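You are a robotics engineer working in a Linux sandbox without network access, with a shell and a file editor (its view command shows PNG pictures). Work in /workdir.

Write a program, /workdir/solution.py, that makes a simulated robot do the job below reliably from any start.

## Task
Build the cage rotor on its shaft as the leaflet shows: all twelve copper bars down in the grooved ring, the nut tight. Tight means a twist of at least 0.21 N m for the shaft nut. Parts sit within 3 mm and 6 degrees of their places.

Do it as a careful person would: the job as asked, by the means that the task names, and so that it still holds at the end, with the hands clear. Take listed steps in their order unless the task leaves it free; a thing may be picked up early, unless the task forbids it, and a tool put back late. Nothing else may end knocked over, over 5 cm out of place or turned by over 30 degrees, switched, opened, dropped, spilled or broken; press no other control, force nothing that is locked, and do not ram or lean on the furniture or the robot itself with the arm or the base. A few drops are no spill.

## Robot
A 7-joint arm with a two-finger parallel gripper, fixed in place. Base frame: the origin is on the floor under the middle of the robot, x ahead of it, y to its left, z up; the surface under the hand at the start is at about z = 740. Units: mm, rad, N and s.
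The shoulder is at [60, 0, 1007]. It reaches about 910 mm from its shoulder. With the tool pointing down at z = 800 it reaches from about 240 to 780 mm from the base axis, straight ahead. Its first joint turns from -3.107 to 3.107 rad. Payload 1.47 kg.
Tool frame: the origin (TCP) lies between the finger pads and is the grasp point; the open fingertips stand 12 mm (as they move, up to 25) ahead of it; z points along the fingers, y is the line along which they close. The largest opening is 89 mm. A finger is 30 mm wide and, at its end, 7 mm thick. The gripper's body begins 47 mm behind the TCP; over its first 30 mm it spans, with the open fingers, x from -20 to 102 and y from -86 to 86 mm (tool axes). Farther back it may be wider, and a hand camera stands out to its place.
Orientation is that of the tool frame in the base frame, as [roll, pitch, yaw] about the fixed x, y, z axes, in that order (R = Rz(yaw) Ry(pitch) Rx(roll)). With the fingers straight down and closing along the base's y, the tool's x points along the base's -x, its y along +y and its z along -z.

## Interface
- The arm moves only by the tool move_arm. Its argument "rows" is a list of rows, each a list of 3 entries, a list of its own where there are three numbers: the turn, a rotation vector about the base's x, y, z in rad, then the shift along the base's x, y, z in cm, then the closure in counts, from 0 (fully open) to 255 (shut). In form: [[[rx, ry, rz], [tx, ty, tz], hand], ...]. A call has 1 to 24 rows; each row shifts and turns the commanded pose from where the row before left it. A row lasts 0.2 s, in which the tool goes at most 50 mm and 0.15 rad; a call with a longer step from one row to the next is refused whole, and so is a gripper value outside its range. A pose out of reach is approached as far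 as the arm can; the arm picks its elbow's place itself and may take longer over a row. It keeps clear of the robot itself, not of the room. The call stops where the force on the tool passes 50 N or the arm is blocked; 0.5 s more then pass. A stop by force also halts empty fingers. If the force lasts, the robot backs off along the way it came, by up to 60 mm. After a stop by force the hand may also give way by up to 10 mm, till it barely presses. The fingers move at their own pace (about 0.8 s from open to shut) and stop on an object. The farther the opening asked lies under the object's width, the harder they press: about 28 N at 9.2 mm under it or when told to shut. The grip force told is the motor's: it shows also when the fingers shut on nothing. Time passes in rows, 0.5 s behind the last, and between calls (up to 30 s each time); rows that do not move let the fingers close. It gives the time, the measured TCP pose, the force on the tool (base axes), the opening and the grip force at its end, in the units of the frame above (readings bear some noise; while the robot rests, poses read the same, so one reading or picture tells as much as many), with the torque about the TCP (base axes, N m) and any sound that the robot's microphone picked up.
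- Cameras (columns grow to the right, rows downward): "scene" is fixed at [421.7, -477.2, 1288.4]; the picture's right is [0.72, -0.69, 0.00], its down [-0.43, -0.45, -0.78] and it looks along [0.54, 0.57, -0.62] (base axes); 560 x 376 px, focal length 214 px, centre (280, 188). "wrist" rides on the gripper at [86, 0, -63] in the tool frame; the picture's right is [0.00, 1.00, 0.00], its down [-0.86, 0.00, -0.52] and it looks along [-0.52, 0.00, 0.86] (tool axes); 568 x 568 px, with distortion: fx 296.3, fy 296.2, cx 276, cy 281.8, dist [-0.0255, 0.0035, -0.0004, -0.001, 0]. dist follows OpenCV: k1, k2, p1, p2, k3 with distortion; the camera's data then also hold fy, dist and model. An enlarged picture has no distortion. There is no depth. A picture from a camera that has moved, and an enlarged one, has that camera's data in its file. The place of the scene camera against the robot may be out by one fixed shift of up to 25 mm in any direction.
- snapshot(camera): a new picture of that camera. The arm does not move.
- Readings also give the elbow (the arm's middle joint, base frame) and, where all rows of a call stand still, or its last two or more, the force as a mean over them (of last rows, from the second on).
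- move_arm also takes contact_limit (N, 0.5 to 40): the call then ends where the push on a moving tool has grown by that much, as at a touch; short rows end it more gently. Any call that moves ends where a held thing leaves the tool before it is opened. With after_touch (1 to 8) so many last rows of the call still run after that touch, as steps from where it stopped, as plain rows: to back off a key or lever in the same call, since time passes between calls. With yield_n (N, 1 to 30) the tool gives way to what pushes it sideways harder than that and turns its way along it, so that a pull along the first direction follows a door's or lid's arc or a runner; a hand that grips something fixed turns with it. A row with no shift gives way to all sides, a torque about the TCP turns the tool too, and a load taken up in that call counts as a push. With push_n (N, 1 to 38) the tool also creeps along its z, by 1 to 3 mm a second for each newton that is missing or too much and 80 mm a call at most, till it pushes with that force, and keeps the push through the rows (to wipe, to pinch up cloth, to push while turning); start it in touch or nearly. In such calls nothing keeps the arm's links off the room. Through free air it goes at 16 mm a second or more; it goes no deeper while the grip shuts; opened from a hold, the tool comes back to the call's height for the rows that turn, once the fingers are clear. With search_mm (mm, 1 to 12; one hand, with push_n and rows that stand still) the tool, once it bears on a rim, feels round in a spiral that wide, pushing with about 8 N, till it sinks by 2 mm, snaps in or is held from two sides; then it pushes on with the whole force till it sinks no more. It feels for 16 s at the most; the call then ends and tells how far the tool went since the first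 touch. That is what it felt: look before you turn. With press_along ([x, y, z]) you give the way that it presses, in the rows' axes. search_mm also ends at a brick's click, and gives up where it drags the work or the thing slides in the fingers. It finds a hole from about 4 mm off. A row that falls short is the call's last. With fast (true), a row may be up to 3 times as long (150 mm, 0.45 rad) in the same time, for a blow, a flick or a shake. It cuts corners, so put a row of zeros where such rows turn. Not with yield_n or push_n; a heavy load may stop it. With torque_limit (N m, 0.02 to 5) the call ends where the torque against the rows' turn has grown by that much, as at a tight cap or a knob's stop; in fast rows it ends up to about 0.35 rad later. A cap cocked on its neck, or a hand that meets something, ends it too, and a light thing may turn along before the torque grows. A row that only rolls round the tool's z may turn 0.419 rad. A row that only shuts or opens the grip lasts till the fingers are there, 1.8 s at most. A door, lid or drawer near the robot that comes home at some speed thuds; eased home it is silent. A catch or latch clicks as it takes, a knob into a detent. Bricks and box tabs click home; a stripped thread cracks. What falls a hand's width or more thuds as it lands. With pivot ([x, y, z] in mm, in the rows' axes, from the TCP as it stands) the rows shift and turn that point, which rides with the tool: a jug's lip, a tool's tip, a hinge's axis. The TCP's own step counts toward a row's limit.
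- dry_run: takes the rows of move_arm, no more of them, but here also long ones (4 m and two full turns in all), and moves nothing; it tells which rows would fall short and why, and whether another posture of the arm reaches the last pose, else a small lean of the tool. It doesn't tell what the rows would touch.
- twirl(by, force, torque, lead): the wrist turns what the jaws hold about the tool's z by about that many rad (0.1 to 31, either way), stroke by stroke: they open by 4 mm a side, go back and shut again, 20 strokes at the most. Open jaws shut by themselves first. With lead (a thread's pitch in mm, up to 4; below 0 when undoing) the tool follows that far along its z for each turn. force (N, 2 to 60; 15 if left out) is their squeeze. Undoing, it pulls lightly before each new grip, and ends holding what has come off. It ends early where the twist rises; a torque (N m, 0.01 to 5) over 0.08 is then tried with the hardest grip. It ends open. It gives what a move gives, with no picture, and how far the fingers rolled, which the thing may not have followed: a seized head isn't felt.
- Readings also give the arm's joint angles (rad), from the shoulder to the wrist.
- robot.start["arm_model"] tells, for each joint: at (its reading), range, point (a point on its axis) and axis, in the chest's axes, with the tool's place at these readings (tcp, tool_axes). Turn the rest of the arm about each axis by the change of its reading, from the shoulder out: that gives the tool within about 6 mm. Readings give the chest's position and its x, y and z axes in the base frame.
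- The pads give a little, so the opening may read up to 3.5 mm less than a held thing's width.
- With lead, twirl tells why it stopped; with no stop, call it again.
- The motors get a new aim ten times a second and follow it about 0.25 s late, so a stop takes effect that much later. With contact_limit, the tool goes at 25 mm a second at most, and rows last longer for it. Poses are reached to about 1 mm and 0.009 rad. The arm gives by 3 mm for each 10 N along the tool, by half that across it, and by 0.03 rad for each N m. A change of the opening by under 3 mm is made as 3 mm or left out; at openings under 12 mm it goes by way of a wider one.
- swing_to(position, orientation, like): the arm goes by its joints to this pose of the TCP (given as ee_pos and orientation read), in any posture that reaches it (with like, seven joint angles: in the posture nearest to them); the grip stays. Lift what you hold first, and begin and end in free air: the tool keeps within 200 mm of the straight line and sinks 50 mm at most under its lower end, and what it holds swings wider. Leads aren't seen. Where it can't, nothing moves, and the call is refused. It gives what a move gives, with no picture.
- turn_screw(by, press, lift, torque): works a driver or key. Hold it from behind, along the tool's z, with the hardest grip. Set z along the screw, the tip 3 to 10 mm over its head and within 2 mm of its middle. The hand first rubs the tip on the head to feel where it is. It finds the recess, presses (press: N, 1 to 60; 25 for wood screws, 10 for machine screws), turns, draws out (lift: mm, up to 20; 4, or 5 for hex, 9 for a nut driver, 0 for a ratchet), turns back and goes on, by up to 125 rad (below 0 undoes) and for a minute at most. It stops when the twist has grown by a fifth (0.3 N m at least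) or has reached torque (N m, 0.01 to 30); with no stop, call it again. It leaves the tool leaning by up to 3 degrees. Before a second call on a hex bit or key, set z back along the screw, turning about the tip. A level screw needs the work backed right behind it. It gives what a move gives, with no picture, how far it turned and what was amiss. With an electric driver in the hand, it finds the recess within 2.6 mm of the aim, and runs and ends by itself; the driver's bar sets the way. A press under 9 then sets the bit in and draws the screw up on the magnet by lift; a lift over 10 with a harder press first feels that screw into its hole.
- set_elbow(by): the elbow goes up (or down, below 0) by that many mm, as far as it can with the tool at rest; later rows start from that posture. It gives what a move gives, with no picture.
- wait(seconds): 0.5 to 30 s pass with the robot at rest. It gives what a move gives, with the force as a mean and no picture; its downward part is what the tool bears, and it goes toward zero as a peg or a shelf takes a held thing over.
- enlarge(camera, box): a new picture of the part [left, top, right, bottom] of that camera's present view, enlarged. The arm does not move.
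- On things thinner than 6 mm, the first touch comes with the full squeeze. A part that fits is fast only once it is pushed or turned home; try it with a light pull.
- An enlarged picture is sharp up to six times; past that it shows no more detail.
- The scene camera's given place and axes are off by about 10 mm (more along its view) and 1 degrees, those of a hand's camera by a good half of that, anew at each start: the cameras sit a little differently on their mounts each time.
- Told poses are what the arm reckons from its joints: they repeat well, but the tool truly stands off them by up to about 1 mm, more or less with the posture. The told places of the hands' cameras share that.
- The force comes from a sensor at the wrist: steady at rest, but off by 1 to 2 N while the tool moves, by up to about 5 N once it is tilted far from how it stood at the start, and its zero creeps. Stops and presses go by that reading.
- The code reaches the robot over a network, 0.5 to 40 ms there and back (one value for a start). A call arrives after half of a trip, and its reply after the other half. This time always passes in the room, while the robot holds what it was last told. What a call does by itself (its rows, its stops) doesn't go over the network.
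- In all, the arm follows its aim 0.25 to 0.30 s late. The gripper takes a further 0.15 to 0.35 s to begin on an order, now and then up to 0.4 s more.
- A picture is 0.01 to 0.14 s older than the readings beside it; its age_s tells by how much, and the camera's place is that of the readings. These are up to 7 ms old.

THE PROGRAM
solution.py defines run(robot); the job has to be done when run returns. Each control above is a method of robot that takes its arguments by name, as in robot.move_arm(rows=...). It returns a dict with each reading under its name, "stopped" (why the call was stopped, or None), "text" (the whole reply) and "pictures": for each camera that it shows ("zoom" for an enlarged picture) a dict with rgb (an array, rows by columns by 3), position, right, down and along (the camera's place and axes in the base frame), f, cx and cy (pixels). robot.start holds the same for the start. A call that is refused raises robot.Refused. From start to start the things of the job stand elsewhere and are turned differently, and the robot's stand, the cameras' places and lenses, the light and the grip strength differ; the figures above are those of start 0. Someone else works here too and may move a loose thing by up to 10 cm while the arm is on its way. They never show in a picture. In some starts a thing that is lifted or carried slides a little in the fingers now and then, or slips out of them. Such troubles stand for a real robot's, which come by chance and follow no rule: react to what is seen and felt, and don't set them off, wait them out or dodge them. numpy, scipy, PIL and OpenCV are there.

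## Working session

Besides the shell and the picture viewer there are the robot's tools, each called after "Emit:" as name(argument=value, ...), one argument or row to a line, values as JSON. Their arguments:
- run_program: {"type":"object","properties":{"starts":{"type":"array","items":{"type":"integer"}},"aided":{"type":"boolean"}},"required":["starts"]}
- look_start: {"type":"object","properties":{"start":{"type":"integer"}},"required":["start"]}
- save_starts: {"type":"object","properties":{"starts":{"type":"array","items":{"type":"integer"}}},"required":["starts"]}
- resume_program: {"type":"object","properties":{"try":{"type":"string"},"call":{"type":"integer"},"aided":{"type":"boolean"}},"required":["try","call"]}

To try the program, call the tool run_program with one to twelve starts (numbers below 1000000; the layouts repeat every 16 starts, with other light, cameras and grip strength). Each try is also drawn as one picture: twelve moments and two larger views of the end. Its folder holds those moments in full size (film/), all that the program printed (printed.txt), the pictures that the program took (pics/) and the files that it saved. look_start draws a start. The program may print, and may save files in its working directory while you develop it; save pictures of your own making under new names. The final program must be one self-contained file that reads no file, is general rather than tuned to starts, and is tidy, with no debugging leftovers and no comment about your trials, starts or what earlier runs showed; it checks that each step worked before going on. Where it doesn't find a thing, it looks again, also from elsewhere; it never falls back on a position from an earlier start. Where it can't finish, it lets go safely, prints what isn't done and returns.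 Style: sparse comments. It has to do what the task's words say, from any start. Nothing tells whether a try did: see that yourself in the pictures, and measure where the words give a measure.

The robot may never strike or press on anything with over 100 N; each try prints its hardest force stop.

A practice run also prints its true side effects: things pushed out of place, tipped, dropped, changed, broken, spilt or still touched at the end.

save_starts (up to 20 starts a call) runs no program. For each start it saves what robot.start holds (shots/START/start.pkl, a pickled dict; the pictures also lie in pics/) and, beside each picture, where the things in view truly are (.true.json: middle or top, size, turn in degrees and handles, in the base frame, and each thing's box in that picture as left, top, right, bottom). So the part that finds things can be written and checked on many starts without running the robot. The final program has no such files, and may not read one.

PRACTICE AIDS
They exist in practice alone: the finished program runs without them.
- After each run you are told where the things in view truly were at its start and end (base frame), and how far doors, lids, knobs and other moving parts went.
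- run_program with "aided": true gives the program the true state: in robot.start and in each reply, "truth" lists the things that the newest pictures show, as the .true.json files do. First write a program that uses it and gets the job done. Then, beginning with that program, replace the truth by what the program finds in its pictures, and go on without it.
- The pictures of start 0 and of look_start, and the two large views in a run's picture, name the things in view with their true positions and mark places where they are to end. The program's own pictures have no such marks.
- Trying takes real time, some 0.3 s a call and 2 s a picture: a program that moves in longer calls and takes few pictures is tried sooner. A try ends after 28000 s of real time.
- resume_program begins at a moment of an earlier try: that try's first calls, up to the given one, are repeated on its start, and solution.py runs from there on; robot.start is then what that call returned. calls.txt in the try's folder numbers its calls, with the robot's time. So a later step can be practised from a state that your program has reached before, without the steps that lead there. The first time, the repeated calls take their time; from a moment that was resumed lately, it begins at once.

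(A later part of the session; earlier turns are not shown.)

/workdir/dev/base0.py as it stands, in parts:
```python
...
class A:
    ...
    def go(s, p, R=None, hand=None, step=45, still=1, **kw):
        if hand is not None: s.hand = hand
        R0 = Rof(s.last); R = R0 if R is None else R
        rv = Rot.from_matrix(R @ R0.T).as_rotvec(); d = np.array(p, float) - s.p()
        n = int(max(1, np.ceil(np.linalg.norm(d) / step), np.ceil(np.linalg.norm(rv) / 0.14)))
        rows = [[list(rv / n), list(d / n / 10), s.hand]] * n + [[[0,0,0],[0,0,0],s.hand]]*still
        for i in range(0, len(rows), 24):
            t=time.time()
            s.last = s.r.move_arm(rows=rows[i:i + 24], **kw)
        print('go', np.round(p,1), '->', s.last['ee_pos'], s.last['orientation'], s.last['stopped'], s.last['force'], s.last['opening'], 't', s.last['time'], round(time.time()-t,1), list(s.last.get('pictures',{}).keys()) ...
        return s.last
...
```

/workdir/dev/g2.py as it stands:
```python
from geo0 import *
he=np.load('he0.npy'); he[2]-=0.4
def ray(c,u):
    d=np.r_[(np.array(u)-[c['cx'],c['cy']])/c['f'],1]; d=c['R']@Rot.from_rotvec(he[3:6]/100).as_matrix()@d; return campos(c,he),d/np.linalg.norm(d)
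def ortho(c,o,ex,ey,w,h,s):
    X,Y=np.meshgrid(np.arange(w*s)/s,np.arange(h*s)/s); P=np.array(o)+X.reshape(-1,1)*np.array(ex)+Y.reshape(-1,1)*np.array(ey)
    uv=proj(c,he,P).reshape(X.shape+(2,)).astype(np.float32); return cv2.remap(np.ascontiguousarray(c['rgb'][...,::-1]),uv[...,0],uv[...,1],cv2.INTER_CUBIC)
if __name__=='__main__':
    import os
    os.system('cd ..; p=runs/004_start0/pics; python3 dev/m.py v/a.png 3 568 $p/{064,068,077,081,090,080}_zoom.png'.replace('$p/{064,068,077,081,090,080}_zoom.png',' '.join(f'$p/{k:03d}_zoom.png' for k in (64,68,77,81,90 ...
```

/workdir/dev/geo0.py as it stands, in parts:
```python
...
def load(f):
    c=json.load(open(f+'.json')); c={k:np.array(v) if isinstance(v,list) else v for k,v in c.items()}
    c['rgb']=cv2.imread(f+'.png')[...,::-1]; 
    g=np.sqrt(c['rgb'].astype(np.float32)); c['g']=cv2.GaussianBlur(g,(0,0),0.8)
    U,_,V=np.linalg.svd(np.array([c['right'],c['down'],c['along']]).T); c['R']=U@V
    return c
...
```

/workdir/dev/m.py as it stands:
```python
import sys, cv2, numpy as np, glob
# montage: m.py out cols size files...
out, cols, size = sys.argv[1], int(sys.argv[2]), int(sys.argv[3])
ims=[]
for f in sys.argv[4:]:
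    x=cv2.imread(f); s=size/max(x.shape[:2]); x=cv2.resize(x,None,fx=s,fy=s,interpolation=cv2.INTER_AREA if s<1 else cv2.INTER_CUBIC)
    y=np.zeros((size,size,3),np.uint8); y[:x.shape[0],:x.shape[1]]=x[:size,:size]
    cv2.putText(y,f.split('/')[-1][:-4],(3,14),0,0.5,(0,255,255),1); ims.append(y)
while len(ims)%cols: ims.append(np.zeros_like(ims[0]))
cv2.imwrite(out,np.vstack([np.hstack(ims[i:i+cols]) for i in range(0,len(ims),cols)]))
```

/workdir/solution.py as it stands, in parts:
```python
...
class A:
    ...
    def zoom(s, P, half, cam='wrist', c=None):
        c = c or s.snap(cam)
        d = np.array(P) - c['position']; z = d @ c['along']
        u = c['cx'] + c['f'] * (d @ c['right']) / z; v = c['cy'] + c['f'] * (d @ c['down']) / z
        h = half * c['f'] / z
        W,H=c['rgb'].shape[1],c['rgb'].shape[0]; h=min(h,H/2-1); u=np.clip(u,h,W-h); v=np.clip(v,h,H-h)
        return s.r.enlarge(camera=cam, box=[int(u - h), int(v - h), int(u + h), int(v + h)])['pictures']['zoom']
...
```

View /workdir/v/a.png

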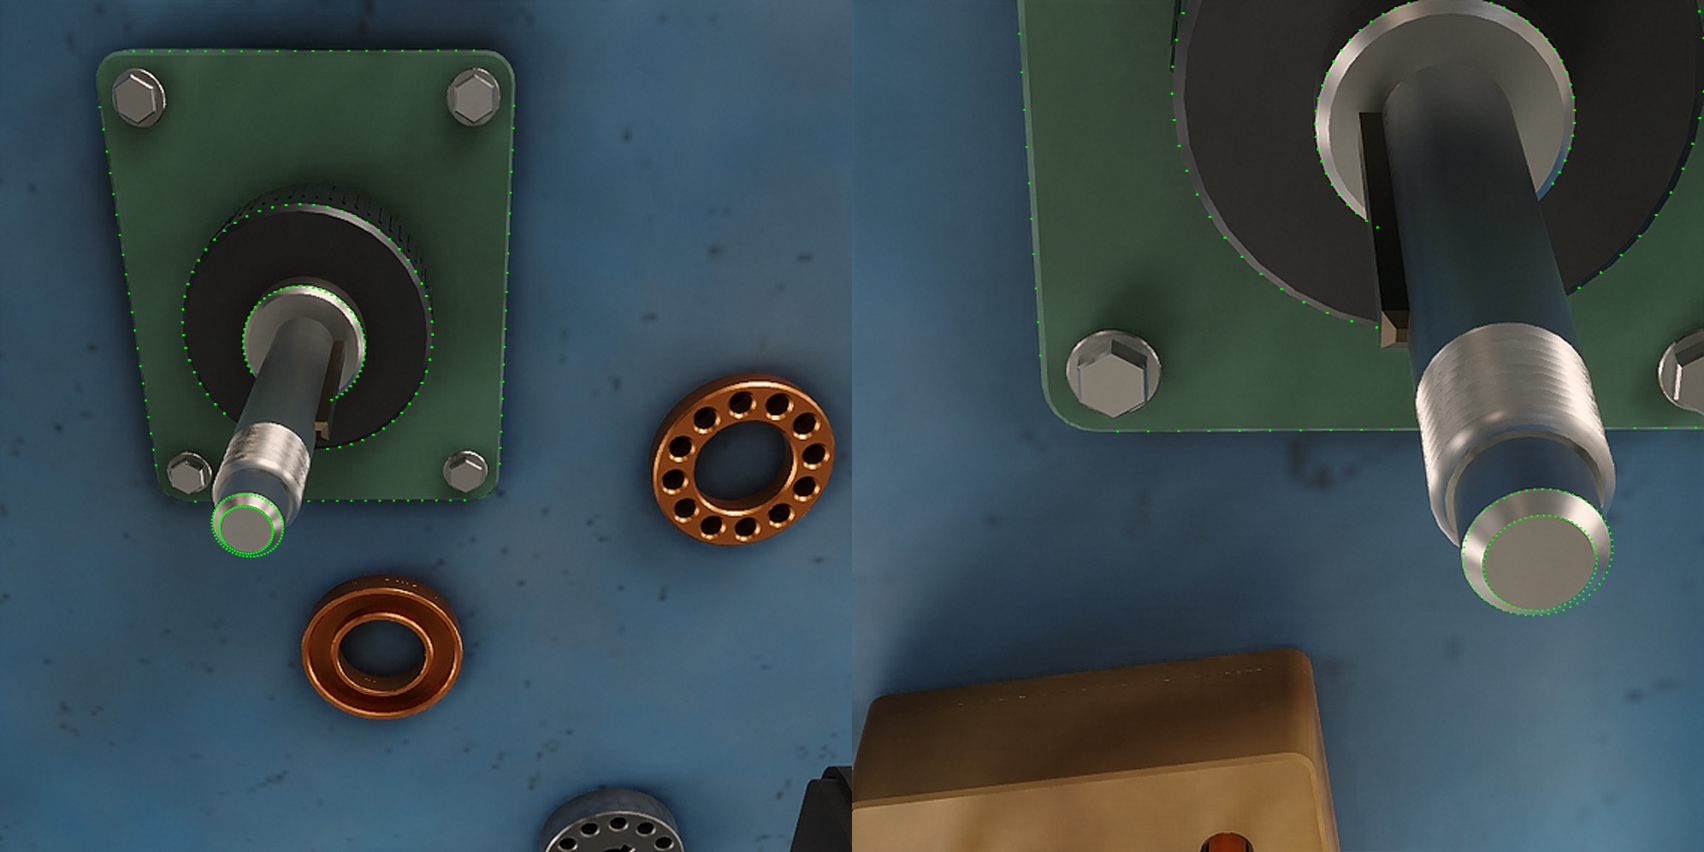

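```bash
cd /workdir/dev; python3 - <<'E'
import json
for t in json.load(open('../shots/1/pics/000_scene.true.json'))['things']+json.load(open('../shots/1/pics/000_wrist.true.json'))['things']:
    if t['name'][:3] in ('spa','sha','dri'): print(t)
from g2 import *
L=lambda k:load(f'../runs/004_start0/pics/{k:03d}_zoom')
he[:]=[3.6,2.55,-1.613,0.76,0.76,0.4]
def O(k,c,z,h,s):
    im=ortho(L(k),[c[0]-h,c[1]+h,z],[1,0,0],[0,-1,0],2*h,2*h,s)
    for t in range(-h,h+1,5): cv2.line(im,((t+h)*s,h*s-4),((t+h)*s,h*s+4),(0,255,0),1)
    return im
a=np.hstack([O(68,(659,48),750,35,8),O(64,(541,-25),750,35,8),O(99,(750,-301),752,20,14)])
c=L(94)
b=np.hstack([ortho(c,[560,-170,z],[0,-1,0],[1,0,0],280,150,3) for z in (770,820)])
cv2.imwrite('../v/a.png',np.vstack([a,b]))
E
```

```text
{'name': 'drilled end ring', 'centre': [507.0, 106.0, 745.0], 'size': [58.0, 58.0, 10.0], 'yaw': 164.0, 'tilt': 0, 'foot_top_z': [740.0, 750.0], 'box': [189, 257, 211, 277]}
{'name': 'spacer collar', 'centre': [677.0, -484.0, 748.0], 'size': [26.0, 26.0, 16.0], 'yaw': -172.0, 'tilt': 0, 'foot_top_z': [740.0, 756.0], 'box': [151, 155, 159, 161]}
{'name': 'shaft nut', 'centre': [696.0, -236.0, 746.0], 'size': [29.0, 29.0, 12.0], 'yaw': -70.0, 'tilt': 0, 'foot_top_z': [740.0, 752.0], 'box': [139, 194, 148, 201]}
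{'name': 'drilled end ring', 'centre': [507.0, 106.0, 745.0], 'size': [58.0, 58.0, 10.0], 'yaw': 164.0, 'tilt': 0, 'foot_top_z': [740.0, 750.0], 'box': [225, 260, 260, 292]}
{'name': 'spacer collar', 'centre': [677.0, -484.0, 748.0], 'size': [26.0, 26.0, 16.0], 'yaw': -172.0, 'tilt': 0, 'foot_top_z': [740.0, 756.0]}
{'name': 'shaft nut', 'centre': [696.0, -236.0, 746.0], 'size': [29.0, 29.0, 12.0], 'yaw': -70.0, 'tilt': 0, 'foot_top_z': [740.0, 752.0], 'box': [71, 352, 89, 366]}
```

View /workdir/v/a.png

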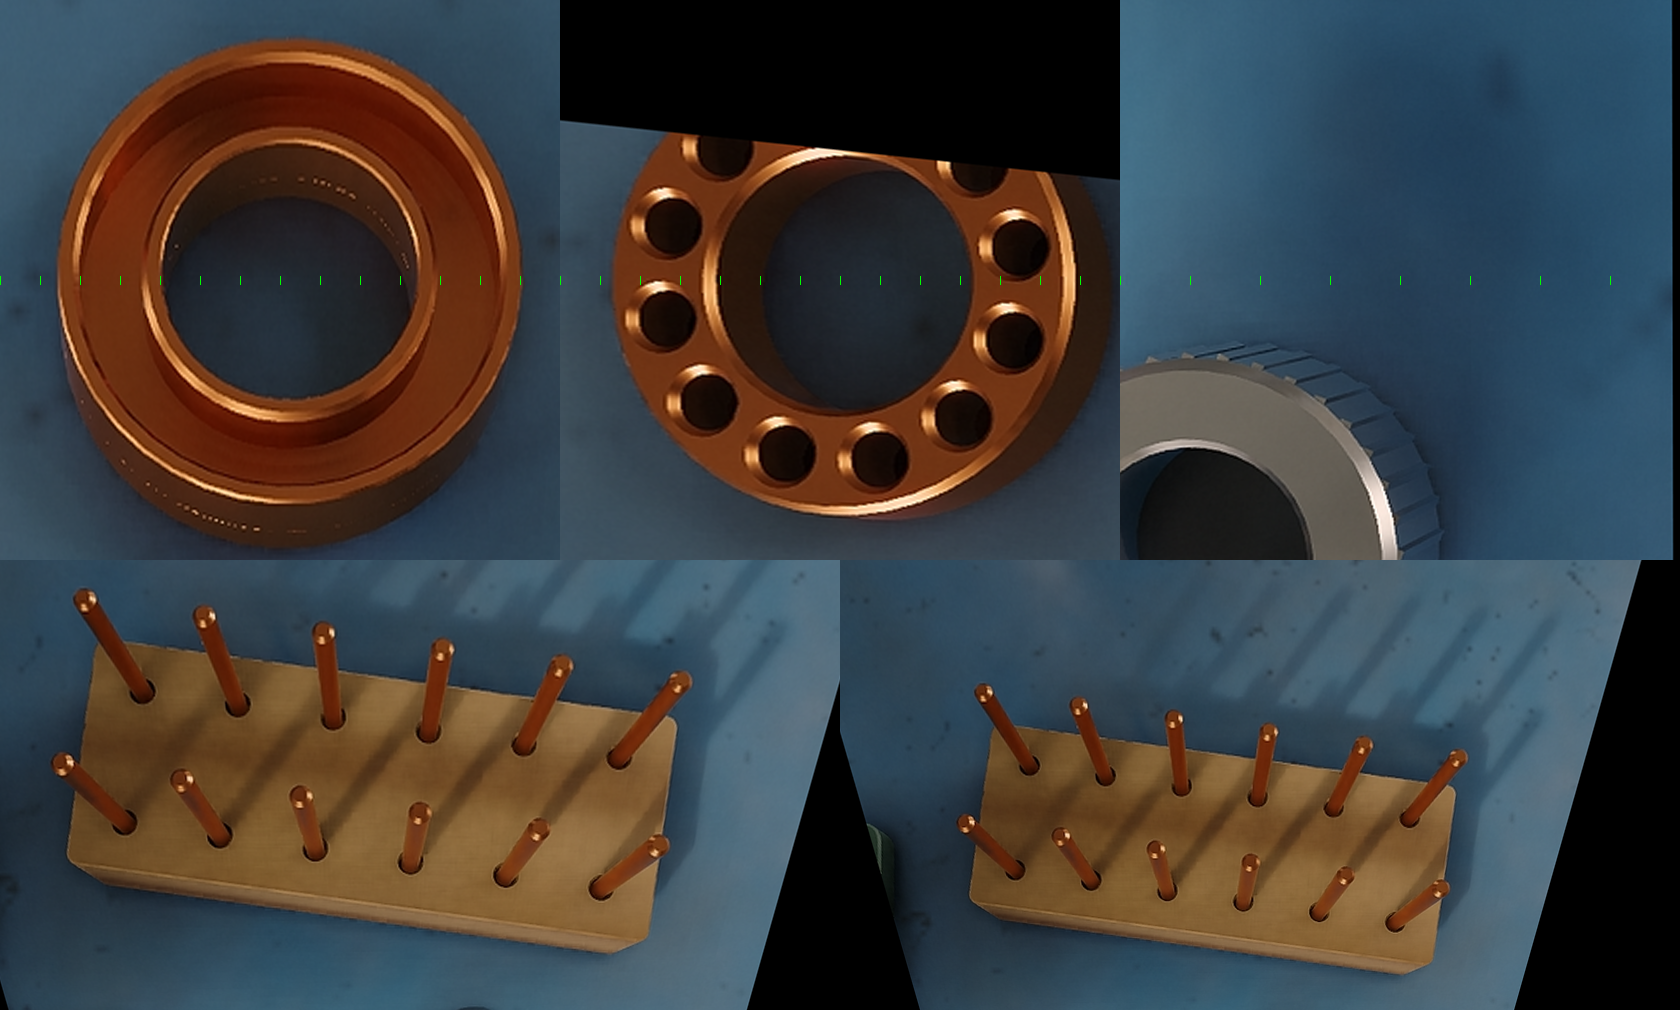

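```bash
cd /workdir
cd dev; python3 - <<'E'
import pickle
from g2 import *
he[:]=0
ims=[]
for i in range(16):
    c=pickle.load(open(f'../shots/{i}/start.pkl','rb'))['pictures']['wrist']; c['R']=np.array([c['right'],c['down'],c['along']]).T
    K=np.array([[c['f'],0,c['cx']],[0,c['f'],c['cy']],[0,0,1]]); c['rgb']=cv2.undistort(c['rgb'],K,c['dist'])
    im=ortho(c,[1000,400,740],[0,-1,0],[-1,0,0],1000,750,0.46)
    for x in range(300,1001,100): cv2.line(im,(0,int((1000-x)*.46)),(460,int((1000-x)*.46)),(0,255,255),1); cv2.putText(im,str(x),(0,int((1000-x)*.46)-2),0,.35,(0,255,255))
    ims.append(im)
cv2.imwrite('../v/a.png',np.vstack([np.hstack(ims[4*j:4*j+4]) for j in range(4)]))
E
```

```text
(no output)
```

View /workdir/v/a.png

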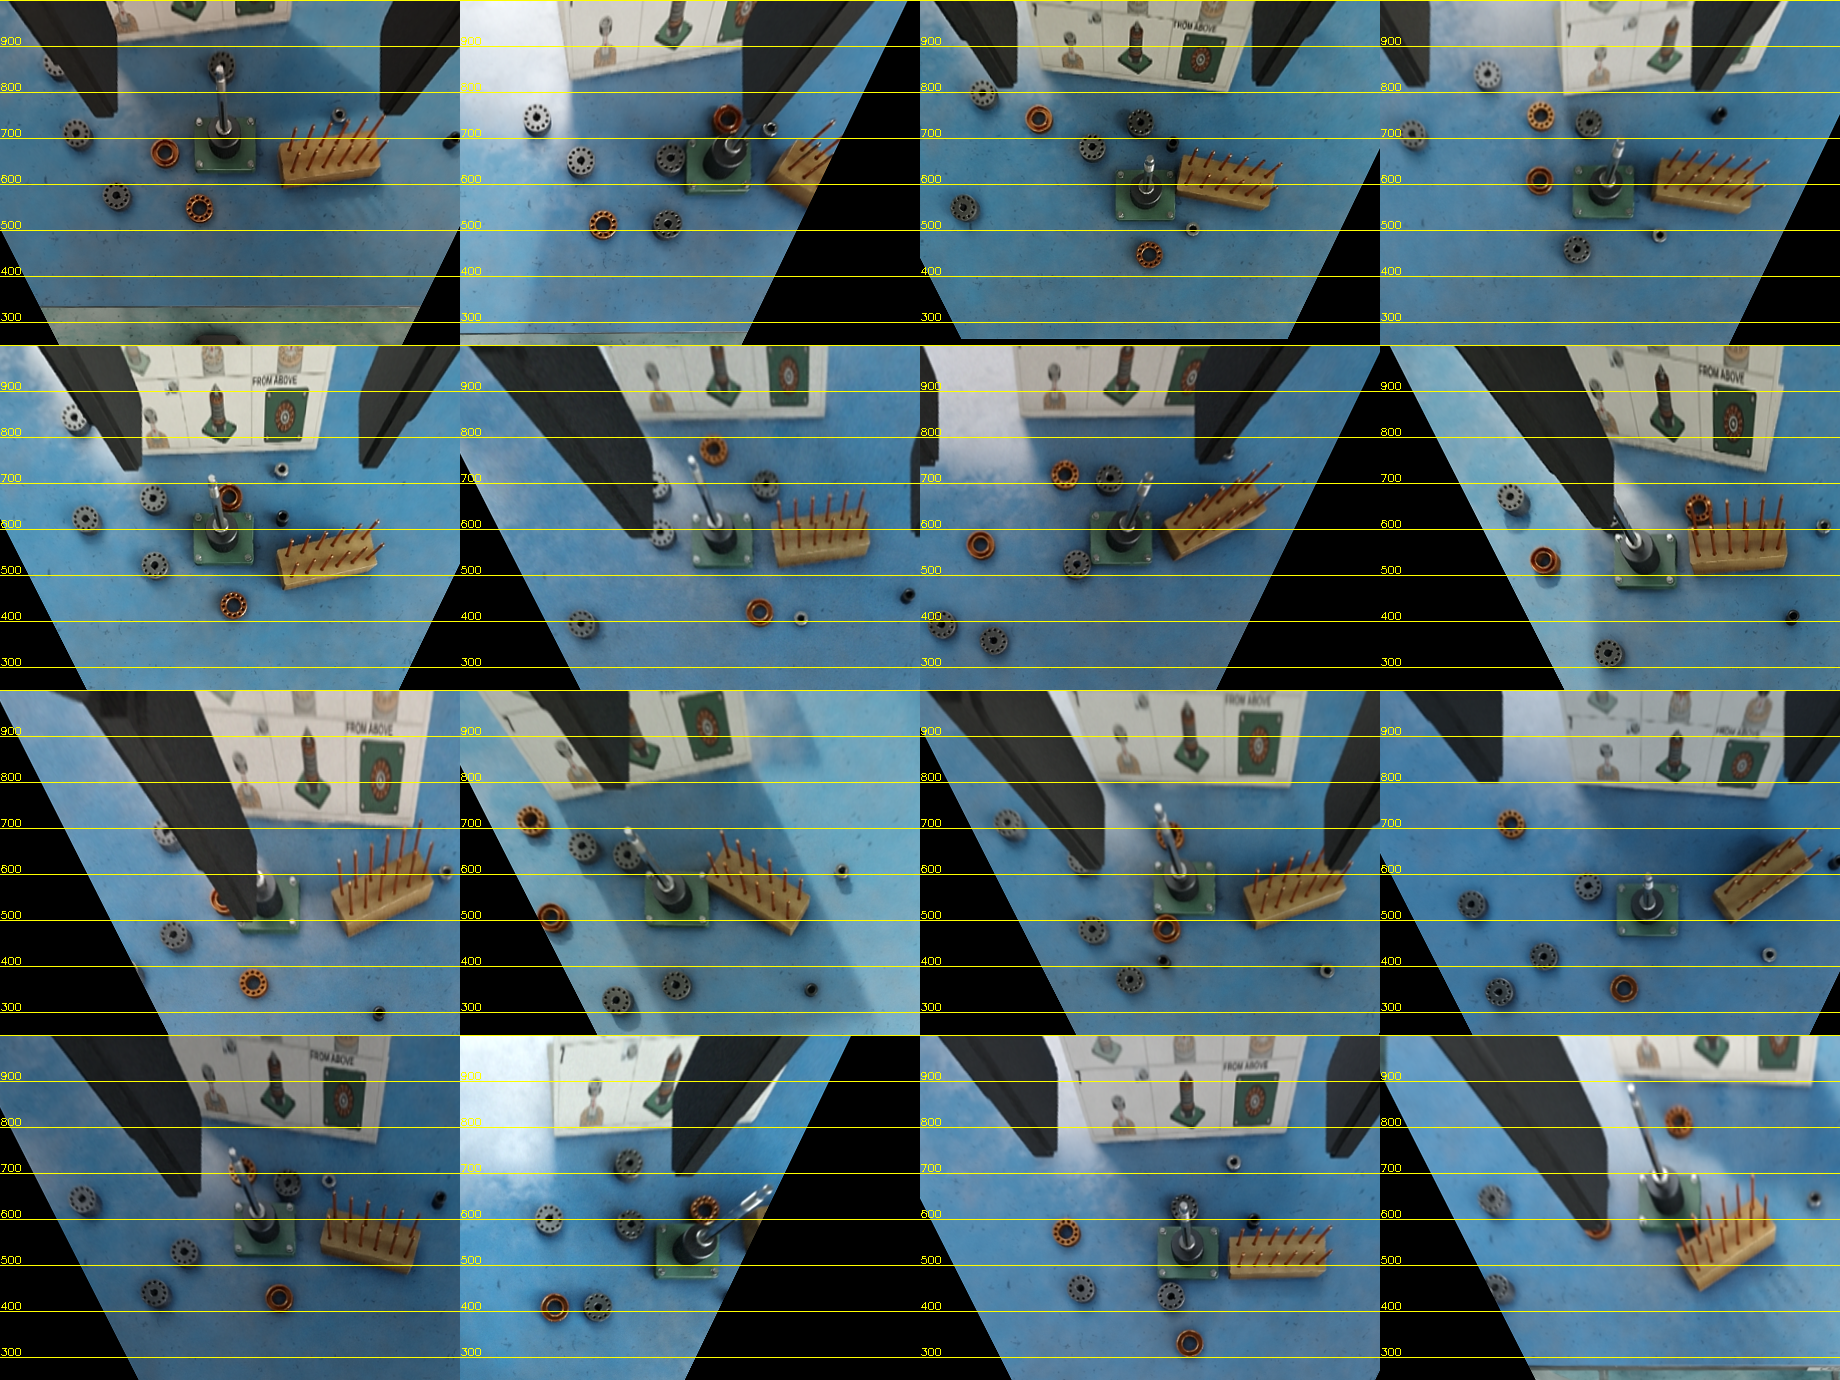

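```bash
mkdir -p /workdir/src; cd /workdir; cat > src/a_head.py <<'E'
"""Builds a cage rotor: grooved ring, four packs, twelve bars, drilled ring, collar, nut.

Units are mm, rad and N, in the robot's base frame. A frame is a 4x4 matrix; a stance
of the tool is [x, y, z, yaw, lean x, lean y], where yaw points toward the hand camera.
"""
import itertools
from dataclasses import dataclass

import cv2
import numpy as np
from scipy.spatial.transform import Rotation

X, Y, Z = np.eye(3)
TABLE = 740.0
SHOULDER = np.array([60.0, 0.0, 1007.0])

# The fixture, as heights over the floor.
PLATE_TOP, CHUCK_TOP, SHOULDER_TOP = TABLE + 12.5, TABLE + 45, TABLE + 55
STACK_TOP, THREAD_TOP, SHAFT_TOP = TABLE + 111, TABLE + 142, TABLE + 152
HOLE_CIRCLE, THREAD_PITCH = 22.5, 1.5
HOLE_ANGLES = np.arange(12) * np.pi / 6

RACK_TOP = TABLE + 30
RACK_HALF = (98.0, 36.0)
RACK_HOLES = np.array([[32 * (i - 2.5), y, 0] for y in (-22, 22) for i in range(6)])


@dataclass(frozen=True)
class Kind:
    name: str
    radius: float
    height: float
    bore: float = 0.0
    hole: float = 0.0
    copper: bool = False


GROOVED = Kind('grooved ring', 29, 10, 16, copper=True)
PACK = Kind('lamination pack', 29, 14, 8.2, hole=3.3)
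BAR = Kind('copper bar', 3, 74, copper=True)
DRILLED = Kind('drilled ring', 29, 10, 16, hole=3.5, copper=True)
COLLAR = Kind('spacer collar', 13, 16, 8.25)
NUT = Kind('shaft nut', 14.2, 12, 7.6)


class Failed(Exception):
    """A step didn't work."""


def log(*words):  #D
    with open('log.txt', 'a') as file:  #D
        with np.printoptions(precision=2, suppress=True, linewidth=200):  #D
            print(*[round(float(w), 3) if isinstance(w, (float, np.floating)) else w for w in words], file=file)  #D
#D
#D
# ---------------------------------------------------------------- geometry

def norm(v):
    return float(np.linalg.norm(v))


def wrap(angle, period=2 * np.pi):
    return (angle + period / 2) % period - period / 2


def heading(angle):
    return np.array([np.cos(angle), np.sin(angle), 0.0])


def bearing(v):
    return float(np.arctan2(v[1], v[0]))


def rotation(vector):
    return Rotation.from_rotvec(vector).as_matrix()


def turn_of(matrix):
    return Rotation.from_matrix(matrix).as_rotvec()


def swing(a, b):
    """The shortest turn from direction a to direction b."""
    axis = np.cross(a, b)
    return axis / max(norm(axis), 1e-12) * np.arctan2(norm(axis), a @ b)


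def frame(position, axes=np.eye(3)):
    result = np.eye(4)
    result[:3, :3], result[:3, 3] = axes, position
    return result


def upright(position, yaw=0.0):
    return frame(position, rotation(yaw * Z))


def inverse(pose):
    return np.linalg.inv(pose)


def carry(pose, points):
    return np.asarray(points) @ pose[:3, :3].T + pose[:3, 3]


def nudged(pose, twist):
    """The pose shifted, and turned about its own origin, along the base's axes."""
    return frame(pose[:3, 3] + twist[:3], rotation(twist[3:]) @ pose[:3, :3])


def tilt_of(pose):
    return float(np.arccos(min(1.0, abs(pose[2, 2]))))


def azimuth(position):
    return bearing(position[:2] - SHOULDER[:2])


def stance(position, yaw, tilt=0.0):
    """A positive tilt raises the camera and points the fingers toward its side."""
    position = np.asarray(position, float)
    yaw = azimuth(position) + wrap(yaw - azimuth(position))
    return np.r_[position, yaw, tilt * np.sin(yaw), -tilt * np.cos(yaw)]


def frame_of(q):
    return frame(q[:3], rotation([q[4], q[5], 0]) @ rotation(q[3] * Z) @ np.diag([1.0, -1, -1]))


def stance_of(pose, near_yaw=None):
    lean = swing(-Z, pose[:3, 2])
    yaw = bearing(rotation(-lean) @ pose[:3, 0])
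    near_yaw = azimuth(pose[:3, 3]) if near_yaw is None else near_yaw
    return np.r_[pose[:3, 3], near_yaw + wrap(yaw - near_yaw), lean[:2]]


def shifted(q, by):
    return np.r_[q[:3] + by, q[3:]]


E
cat > src/d_arm.py <<'E'
# ---------------------------------------------------------------- arm

OPEN = 88.8


def finger_tip(opening):
    """How far the fingertips stand ahead of the TCP; the fingers swing on 55 mm links."""
    return np.sqrt(55.0 ** 2 - (opening / 2 - 8.9) ** 2) - 30.0


def closure_for(opening):
    angle = np.arcsin(35.5 / 55) - np.arcsin((opening / 2 - 8.9) / 55)
    return int(np.clip(round(255 * angle / 0.858), 0, 255))


def spare_reach(q):
    """How far the wrist is from the arm's full stretch."""
    along = frame_of(q)[:3, 2]
    flange = q[:3] - 247 * along - SHOULDER
    axial = flange @ along
    return 650 - np.hypot(norm(flange - axial * along) - 76, axial)


def spare_roll(q):
    return 2.85 - 0.6 * norm(q[4:]) - abs(q[3] - azimuth(q))


def reachable(q, spare=8.0):
    return spare_reach(q) >= spare and spare_roll(q) >= 0 and norm(q[:2] - SHOULDER[:2]) > 190


def pulled_in(q):
    while spare_reach(q) < 8 and norm(q[:2] - SHOULDER[:2]) > 250:
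        q = shifted(q, -3 * heading(azimuth(q)))
    return q


class Arm:
    def __init__(self, robot):
        self.robot = robot
        self.closure = 0
        self.mount = np.zeros(6)
        self.lens = robot.start['pictures']['wrist']
        model = robot.start['arm_model']
        tool = frame(np.add(model['tcp'], [0, 0, SHOULDER[2]]), np.transpose(model['tool_axes']))
        self.camera = inverse(tool) @ told_frame(self.lens)
        self.calls = 0  #D
        self.settle(robot.start)

    def settle(self, reply):
        """Takes the measured pose as the aim, as after any call that ended on its own."""
        self.reply = reply
        joints = reply['joint angles']
        self.aim = stance_of(self.tool, azimuth(self.tool[:3, 3]) - joints[6])

    @property
    def tool(self):
        return frame(self.reply['ee_pos'], Rotation.from_euler('xyz', self.reply['orientation']).as_matrix())

    @property
    def opening(self):
        return self.reply['opening']

    @property
    def force(self):
        return np.array(self.reply['force'])

    def move(self, *goals, step=45.0, rest=0, **options):
        """Goes through the stances; tells whether the last one was reached."""
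        path, q = [self.aim], self.aim
        for goal in goals:
            turn = abs(goal[3] - q[3]) + norm(goal[4:] - q[4:])
            count = int(np.ceil(max(norm(goal[:3] - q[:3]) / step, turn / 0.145, 1e-6)))
            path += [q + (goal - q) * (i + 1) / count for i in range(count)]
            q = goal
        path += [q] * rest
        for first in range(0, len(path) - 1, 24):
            piece = path[first:first + 25]
            frames = [frame_of(q) for q in piece]
            rows = [[turn_of(b[:3, :3] @ a[:3, :3].T).tolist(), ((b - a)[:3, 3] / 10).tolist(), self.closure]
                    for a, b in zip(frames, frames[1:])]
            self.reply, self.aim = self.robot.move_arm(rows=rows, **options), piece[-1]
            error = inverse(frames[-1]) @ self.tool
            self.calls += 1  #D
            log(f"  #{self.calls} t{self.reply['time']:.0f} mv", self.aim, 'err', self.tool[:3, 3] - self.aim[:3], 'F', self.force, 'op', self.opening, self.reply['finger_force'], self.reply['stopped'] or '', *[l for l in self.reply['text'].split('\n') if l.split(':')[0] not in ('time', 'ee_pos', 'orientation', 'force', 'moment', 'opening', 'finger_force', 'joint angles', 'elbow', 'chest position', 'chest axes') and not l.startswith('joints allow')])  #D
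            if self.reply['stopped'] or norm(error[:3, 3]) > 8 or norm(turn_of(error[:3, :3])) > 0.06:
                self.settle(self.reply)
                return False
        return True

    def grip(self, opening):
        self.closure = closure_for(opening) if opening else 255
        self.move(rest=1)

    def home(self):
        q = stance([430, 0, 1100], 0)
        angles = Rotation.from_matrix(frame_of(q)[:3, :3]).as_euler('xyz')
        self.calls += 1  #D
        self.settle(self.robot.swing_to(position=q[:3].tolist(), orientation=angles.tolist(),
                                        like=[0, -0.3, 0, 2.0, 0, 1.45, 0]))

    def picture(self, box=(0, 0, 1, 1)):
        """An undistorted part of the hand camera's view, given in shares of its size."""
        rows, columns = self.lens['rgb'].shape[:2]
        box = np.round(np.multiply(box, [columns, rows, columns, rows])).astype(int).tolist()
        view = View(self.robot.enlarge(camera='wrist', box=box)['pictures']['zoom'], self.mount)
        view.tool = view.told @ inverse(self.camera)
        self.calls += 1  #D
        view.number = self.calls  #D
        log(f'  #{self.calls} pic true-aim', (stance_of(view.tool, self.aim[3]) - self.aim) * [1, 1, 1, 100, 100, 100])  #D
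        return view

    def look(self, points, margin):
        """A picture that takes in the points, with a margin round each."""
        camera = mounted(self.tool @ self.camera, self.mount)
        seen = carry(inverse(camera), np.reshape(points, (-1, 3)))
        depth = np.maximum(seen[:, 2:], 30)
        size = np.array(self.lens['rgb'].shape[1::-1])
        middle = (seen[:, :2] / depth * self.lens['f'] + [self.lens['cx'], self.lens['cy']]) / size
        extra = margin * np.linalg.norm(seen, axis=1, keepdims=True) / depth ** 2 * self.lens['f'] / size
        low, high = (middle - extra).min(0), (middle + extra).max(0)
        half = np.clip((high - low).max() / 2, 1 / 12, 0.5)
        centre = np.clip((low + high) / 2, half, 1 - half)
        return self.picture(np.r_[centre - half, centre + half])


E
cat > src/b_view.py <<'E'
# ---------------------------------------------------------------- pictures

def told_frame(picture):
    u, _, v = np.linalg.svd(np.transpose([picture['right'], picture['down'], picture['along']]))
    return frame(picture['position'], u @ v)


def mounted(told, mount):
    return told @ frame(mount[:3], rotation(mount[3:]))


def sample(image, pixels):
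    flat = np.asarray(pixels, np.float32).reshape(-1, 2)
    padded = np.vstack([flat, np.zeros((-len(flat) % 1024, 2), np.float32)]).reshape(-1, 1024, 2)
    values = cv2.remap(image, padded, None, cv2.INTER_LINEAR, borderMode=cv2.BORDER_REPLICATE)
    return values.reshape(-1, *image.shape[2:])[:len(flat)].reshape(*pixels.shape[:-1], *image.shape[2:])


def edge_field(tones):
    """Edge directions as double-angle vectors, whose length saturates for clear edges."""
    gx = cv2.Sobel(tones, cv2.CV_32F, 1, 0, scale=1 / 8)
    gy = cv2.Sobel(tones, cv2.CV_32F, 0, 1, scale=1 / 8)
    xx, yy, xy = (gx * gx).sum(2), (gy * gy).sum(2), (gx * gy).sum(2)
    floor = max(0.15 ** 2, 6 * float(np.median(xx + yy)))
    return np.dstack([xx - yy, 2 * xy]) / (xx + yy + floor)[..., None], np.sqrt(floor)


class View:
    """One picture with its camera; mount is the shared correction of the camera's pose."""

    def __init__(self, picture, mount):
        self.rgb = np.asarray(picture['rgb'], np.float32)
        self.f, self.centre = picture['f'], np.array([picture['cx'], picture['cy']])
        self.told, self.mount = told_frame(picture), mount
        self.tones = cv2.GaussianBlur(np.sqrt(self.rgb + 4), (0, 0), 0.8)
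        self.field, self.grain = edge_field(self.tones)

    @property
    def pose(self):
        return mounted(self.told, self.mount)

    @property
    def eye(self):
        return self.pose[:3, 3]

    def project(self, points):
        seen = carry(inverse(self.pose), points)
        return seen[..., :2] / np.maximum(seen[..., 2:], 1) * self.f + self.centre

    def inside(self, pixels, border=3):
        return ((pixels > border) & (pixels < np.array(self.rgb.shape[1::-1]) - 1 - border)).all(-1)

    def scale(self, point):
        """Pixels to the millimetre."""
        return self.f / max(carry(inverse(self.pose), point)[2], 20)

    def on_plane(self, pixels, z):
        rays = np.c_[(np.reshape(pixels, (-1, 2)) - self.centre) / self.f, np.ones(np.size(pixels) // 2)]
        rays = rays @ self.pose[:3, :3].T
        return self.eye + rays * ((z - self.eye[2]) / np.minimum(rays[:, 2], -0.3))[:, None]

    def colour(self, points):
        return sample(self.rgb, self.project(points))

    def plan(self, z):
        """The picture laid on the plane z, one pixel to the mm, with its validity and origin."""
        rows, columns = self.rgb.shape[:2]
        corners = self.on_plane([[0, 0], [columns, 0], [0, rows], [columns, rows]], z)[:, :2]
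        low = np.maximum(corners.min(0), [120, -800]).astype(int)
        high = np.maximum(np.minimum(corners.max(0), [1080, 620]).astype(int), low + 80)
        x, y = np.meshgrid(np.arange(low[0], high[0]), np.arange(low[1], high[1]))
        pixels = self.project(np.dstack([x, y, np.full(x.shape, z)]))
        blur = 0.4 * self.scale(np.r_[(low + high) / 2, z])
        return sample(cv2.GaussianBlur(self.rgb, (0, 0), blur), pixels), self.inside(pixels), low

    def normals(self, points, tangents):
        pixels = self.project(points)
        along = self.project(points + 0.01 * tangents) - pixels
        along /= np.maximum(np.linalg.norm(along, axis=-1, keepdims=True), 1e-12)
        return pixels, along[..., ::-1] * [-1, 1]

    def agreement(self, points, tangents, field=None):
        """How clearly an edge of the expected direction runs through each point."""
        pixels, normal = self.normals(points, tangents)
        found = sample(self.field if field is None else field, pixels)
        nx, ny = normal[..., 0], normal[..., 1]
        return (found[..., 0] * (nx * nx - ny * ny) + found[..., 1] * 2 * nx * ny) * self.inside(pixels)

    def edge_offsets(self, points, tangents, spread):
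        """For each point: pixels per mm of its motion, pixels to the edge nearby, and a weight."""
        pixels, normal = self.normals(points, tangents)
        steps = np.linspace(-2.5 * spread - 1, 2.5 * spread + 1, int(min(61, 10 * spread + 9)))
        line = pixels[:, None] + normal[:, None] * steps[:, None]
        side = max(0.7, spread / 12) * normal[:, None]
        strength = np.linalg.norm(sample(self.tones, line + side) - sample(self.tones, line - side), axis=2)
        pull = strength ** 3 * np.exp(-steps ** 2 / (2 * spread ** 2)) + 1e-12
        offset = (pull * steps).sum(1) / pull.sum(1)
        strength = (pull * strength).sum(1) / pull.sum(1)
        weight = self.inside(pixels) * strength ** 2 / (strength ** 2 + (4 * self.grain) ** 2)
        slope = np.stack([((self.project(points + 0.01 * axis) - pixels) * normal).sum(1) / 0.01
                          for axis in (X, Y, Z)], axis=1)
        return slope, offset, weight / (1 + (offset / spread) ** 2)


E
cat > build.py <<'E'
import sys, glob, re
final = '--final' in sys.argv
files = sorted(glob.glob('/workdir/src/[a-y]_*.py'))
extra = [a for a in sys.argv[1:] if a.endswith('.py')]
text = ''.join(open(f).read() for f in files + (extra or ['/workdir/src/z_run.py']))
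if final:
    text = ''.join(l for l in text.splitlines(True) if not l.rstrip().endswith('#D'))
open('/workdir/solution.py', 'w').write(text)
if not final: open('/workdir/dev/sol.py', 'w').write(text)
compile(text, 'solution.py', 'exec')
E
cat > dev/t1.py <<'E'
import json
def run(robot):
    arm = Arm(robot)
    log(arm.camera, arm.aim)
    arm.home()
    truth = []
    for az in (0.45, -0.14, -0.73):
        arm.move(stance(np.r_[SHOULDER[:2], 1100] + 380 * heading(az), az, 0.62), rest=1)
        for box in ((0, 0, .56, .56), (.44, 0, 1, .56), (.25, .4, .75, .9)):
            arm.picture(box)
    for c in (40, 80, 120, 160, 200, 220, 230, 255, 0):
        arm.closure = c; arm.move(rest=1)
E
python3 build.py dev/t1.py
```

```text
(no output)
```

Emit:
run_program(
  starts=[0,4,9,12],
)

```text
start 0: the program ran to its end; ended at 22 s after 22 calls; force stops 0; side effects: none; picture: runs/005_start0/film.png
truly, at the start (base frame, mm): grooved end ring middle [659.0, 48.0, 745.0], turned -156.0 degrees; lamination pack middle [847.0, 275.0, 747.0], turned -41.0 degrees; lamination pack middle [567.0, 151.0, 747.0], turned -30.0 degrees; lamination pack middle [698.0, 235.0, 747.0], turned -113.0 degrees; lamination pack middle [837.0, -74.0, 747.0], turned 176.0 degrees; copper bar middle [603.0, -218.0, 783.0], turned -82.0 degrees; copper bar middle [608.0, -249.0, 783.0], turned -82.0 degrees; copper bar middle [612.0, -281.0, 783.0], turned -82.0 degrees; copper bar middle [616.0, -313.0, 783.0], turned -82.0 degrees; copper bar middle [621.0, -345.0, 783.0], turned -82.0 degrees; copper bar middle [625.0, -376.0, 783.0], turned -82.0 degrees; copper bar middle [647.0, -212.0, 783.0], turned -82.0 degrees; copper bar middle [651.0, -244.0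, 783.0], turned -82.0 degrees; copper bar middle [656.0, -275.0, 783.0], turned -82.0 degrees; copper bar middle [660.0, -307.0, 783.0], turned -82.0 degrees; copper bar middle [664.0, -339.0, 783.0], turned -82.0 degrees
truly, at the end (base frame, mm): grooved end ring middle [659.0, 48.0, 745.0], turned -156.0 degrees; lamination pack middle [847.0, 275.0, 747.0], turned -41.0 degrees; lamination pack middle [567.0, 151.0, 747.0], turned -30.0 degrees; lamination pack middle [698.0, 235.0, 747.0], turned -113.0 degrees; lamination pack middle [837.0, -74.0, 747.0], turned 176.0 degrees; copper bar middle [603.0, -218.0, 783.0], turned -82.0 degrees; copper bar middle [608.0, -249.0, 783.0], turned -82.0 degrees; copper bar middle [612.0, -281.0, 783.0], turned -82.0 degrees; copper bar middle [616.0, -313.0, 783.0], turned -82.0 degrees; copper bar middle [621.0, -345.0, 783.0], turned -82.0 degrees; copper bar middle [625.0, -376.0, 783.0], turned -82.0 degrees; copper bar middle [647.0, -212.0, 783.0], turned -82.0 degrees; copper bar middle [651.0, -244.0, 783.0], turned -82.0 degrees; copper bar middle [656.0, -275.0, 783.0], turned -82.0 degrees; copper bar middle [660.0, -307.0, 783.0], turned -82.0 degrees; copper bar middle [664.0, -339.0, 783.0], turned -82.0 degrees

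start 4: the program ran to its end; ended at 22 s after 22 calls; force stops 0; side effects: none; picture: runs/005_start4/film.png
truly, at the start (base frame, mm): grooved end ring middle [667.0, -93.0, 745.0], turned 140.0 degrees; lamination pack middle [516.0, 69.0, 747.0], turned -89.0 degrees; lamination pack middle [662.0, 72.0, 747.0], turned 124.0 degrees; lamination pack middle [842.0, 245.0, 747.0], turned -57.0 degrees; lamination pack middle [619.0, 220.0, 747.0], turned -12.0 degrees; copper bar middle [482.0, -224.0, 783.0], turned -78.0 degrees; copper bar middle [489.0, -256.0, 783.0], turned -78.0 degrees; copper bar middle [496.0, -287.0, 783.0], turned -78.0 degrees; copper bar middle [503.0, -318.0, 783.0], turned -78.0 degrees; copper bar middle [509.0, -349.0, 783.0], turned -78.0 degrees; copper bar middle [516.0, -381.0, 783.0], turned -78.0 degrees; copper bar middle [525.0, -215.0, 783.0], turned -78.0 degrees; copper bar middle [532.0, -246.0, 783.0], turned -78.0 degrees; copper bar middle [539.0, -278.0, 783.0], turned -78.0 degrees; copper bar middle [546.0, -309.0, 783.0], turned -78.0 degrees; copper bar middle [552.0, -340.0, 783.0], turned -78.0 degrees
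truly, at the end (base frame, mm): grooved end ring middle [667.0, -93.0, 745.0], turned 140.0 degrees; lamination pack middle [516.0, 69.0, 747.0], turned -89.0 degrees; lamination pack middle [662.0, 72.0, 747.0], turned 124.0 degrees; lamination pack middle [842.0, 245.0, 747.0], turned -57.0 degrees; lamination pack middle [619.0, 220.0, 747.0], turned -12.0 degrees; copper bar middle [482.0, -224.0, 783.0], turned -78.0 degrees; copper bar middle [489.0, -256.0, 783.0], turned -78.0 degrees; copper bar middle [496.0, -287.0, 783.0], turned -78.0 degrees; copper bar middle [503.0, -318.0, 783.0], turned -78.0 degrees; copper bar middle [509.0, -349.0, 783.0], turned -78.0 degrees; copper bar middle [516.0, -381.0, 783.0], turned -78.0 degrees; copper bar middle [525.0, -215.0, 783.0], turned -78.0 degrees; copper bar middle [532.0, -246.0, 783.0], turned -78.0 degrees; copper bar middle [539.0, -278.0, 783.0], turned -78.0 degrees; copper bar middle [546.0, -309.0, 783.0], turned -78.0 degrees; copper bar middle [552.0, -340.0, 783.0], turned -78.0 degrees

start 9: the program ran to its end; ended at 22 s after 22 calls; force stops 0; side effects: none; picture: runs/005_start9/film.png
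truly, at the start (base frame, mm): grooved end ring middle [485.0, 180.0, 745.0], turned 156.0 degrees; lamination pack middle [611.0, 20.0, 747.0], turned -63.0 degrees; lamination pack middle [314.0, 42.0, 747.0], turned -135.0 degrees; lamination pack middle [346.0, -81.0, 747.0], turned 110.0 degrees; lamination pack middle [627.0, 112.0, 747.0], turned -9.0 degrees; copper bar middle [556.0, -169.0, 783.0], turned -120.0 degrees; copper bar middle [540.0, -196.0, 783.0], turned -120.0 degrees; copper bar middle [524.0, -224.0, 783.0], turned -120.0 degrees; copper bar middle [508.0, -252.0, 783.0], turned -120.0 degrees; copper bar middle [492.0, -280.0, 783.0], turned -120.0 degrees; copper bar middle [476.0, -307.0, 783.0], turned -120.0 degrees; copper bar middle [594.0, -191.0, 783.0], turned -120.0 degrees; copper bar middle [578.0, -218.0, 783.0], turned -120.0 degrees; copper bar middle [562.0, -246.0, 783.0], turned -120.0 degrees; copper bar middle [546.0, -274.0, 783.0], turned -120.0 degrees; copper bar middle [530.0, -302.0, 783.0], turned -120.0 degrees
truly, at the end (base frame, mm): grooved end ring middle [485.0, 180.0, 745.0], turned 156.0 degrees; lamination pack middle [611.0, 20.0, 747.0], turned -63.0 degrees; lamination pack middle [314.0, 42.0, 747.0], turned -135.0 degrees; lamination pack middle [346.0, -81.0, 747.0], turned 110.0 degrees; lamination pack middle [627.0, 112.0, 747.0], turned -9.0 degrees; copper bar middle [556.0, -169.0, 783.0], turned -120.0 degrees; copper bar middle [540.0, -196.0, 783.0], turned -120.0 degrees; copper bar middle [524.0, -224.0, 783.0], turned -120.0 degrees; copper bar middle [508.0, -252.0, 783.0], turned -120.0 degrees; copper bar middle [492.0, -280.0, 783.0], turned -120.0 degrees; copper bar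 middle [476.0, -307.0, 783.0], turned -120.0 degrees; copper bar middle [594.0, -191.0, 783.0], turned -120.0 degrees; copper bar middle [578.0, -218.0, 783.0], turned -120.0 degrees; copper bar middle [562.0, -246.0, 783.0], turned -120.0 degrees; copper bar middle [546.0, -274.0, 783.0], turned -120.0 degrees; copper bar middle [530.0, -302.0, 783.0], turned -120.0 degrees

start 12: the program ran to its end; ended at 22 s after 22 calls; force stops 0; side effects: none; picture: runs/005_start12/film.png
truly, at the start (base frame, mm): grooved end ring middle [427.0, -212.0, 745.0], turned 159.0 degrees; lamination pack middle [673.0, -229.0, 747.0], turned -101.0 degrees; lamination pack middle [435.0, 52.0, 747.0], turned 148.0 degrees; lamination pack middle [523.0, -11.0, 747.0], turned 4.0 degrees; lamination pack middle [634.0, 206.0, 747.0], turned 91.0 degrees; copper bar middle [541.0, -321.0, 783.0], turned -104.0 degrees; copper bar middle [533.0, -352.0, 783.0], turned -104.0 degrees; copper bar middle [526.0, -383.0, 783.0], turned -104.0 degrees; copper bar middle [518.0, -414.0, 783.0], turned -104.0 degrees; copper bar middle [511.0, -445.0, 783.0], turned -104.0 degrees; copper bar middle [503.0, -476.0, 783.0], turned -104.0 degrees; copper bar middle [584.0, -331.0, 783.0], turned -104.0 degrees; copper bar middle [576.0, -363.0, 783.0], turned -104.0 degrees; copper bar middle [568.0, -394.0, 783.0], turned -104.0 degrees; copper bar middle [561.0, -425.0, 783.0], turned -104.0 degrees; copper bar middle [553.0, -456.0, 783.0], turned -104.0 degrees
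truly, at the end (base frame, mm): grooved end ring middle [427.0, -212.0, 745.0], turned 159.0 degrees; lamination pack middle [673.0, -229.0, 747.0], turned -101.0 degrees; lamination pack middle [435.0, 52.0, 747.0], turned 148.0 degrees; lamination pack middle [523.0, -11.0, 747.0], turned 4.0 degrees; lamination pack middle [634.0, 206.0, 747.0], turned 91.0 degrees; copper bar middle [541.0, -321.0, 783.0], turned -104.0 degrees; copper bar middle [533.0, -352.0, 783.0], turned -104.0 degrees; copper bar middle [526.0, -383.0, 783.0], turned -104.0 degrees; copper bar middle [518.0, -414.0, 783.0], turned -104.0 degrees; copper bar middle [511.0, -445.0, 783.0], turned -104.0 degrees; copper bar middle [503.0, -476.0, 783.0], turned -104.0 degrees; copper bar middle [584.0, -331.0, 783.0], turned -104.0 degrees; copper bar middle [576.0, -363.0, 783.0], turned -104.0 degrees; copper bar middle [568.0, -394.0, 783.0], turned -104.0 degrees; copper bar middle [561.0, -425.0, 783.0], turned -104.0 degrees; copper bar middle [553.0, -456.0, 783.0], turned -104.0 degrees
```

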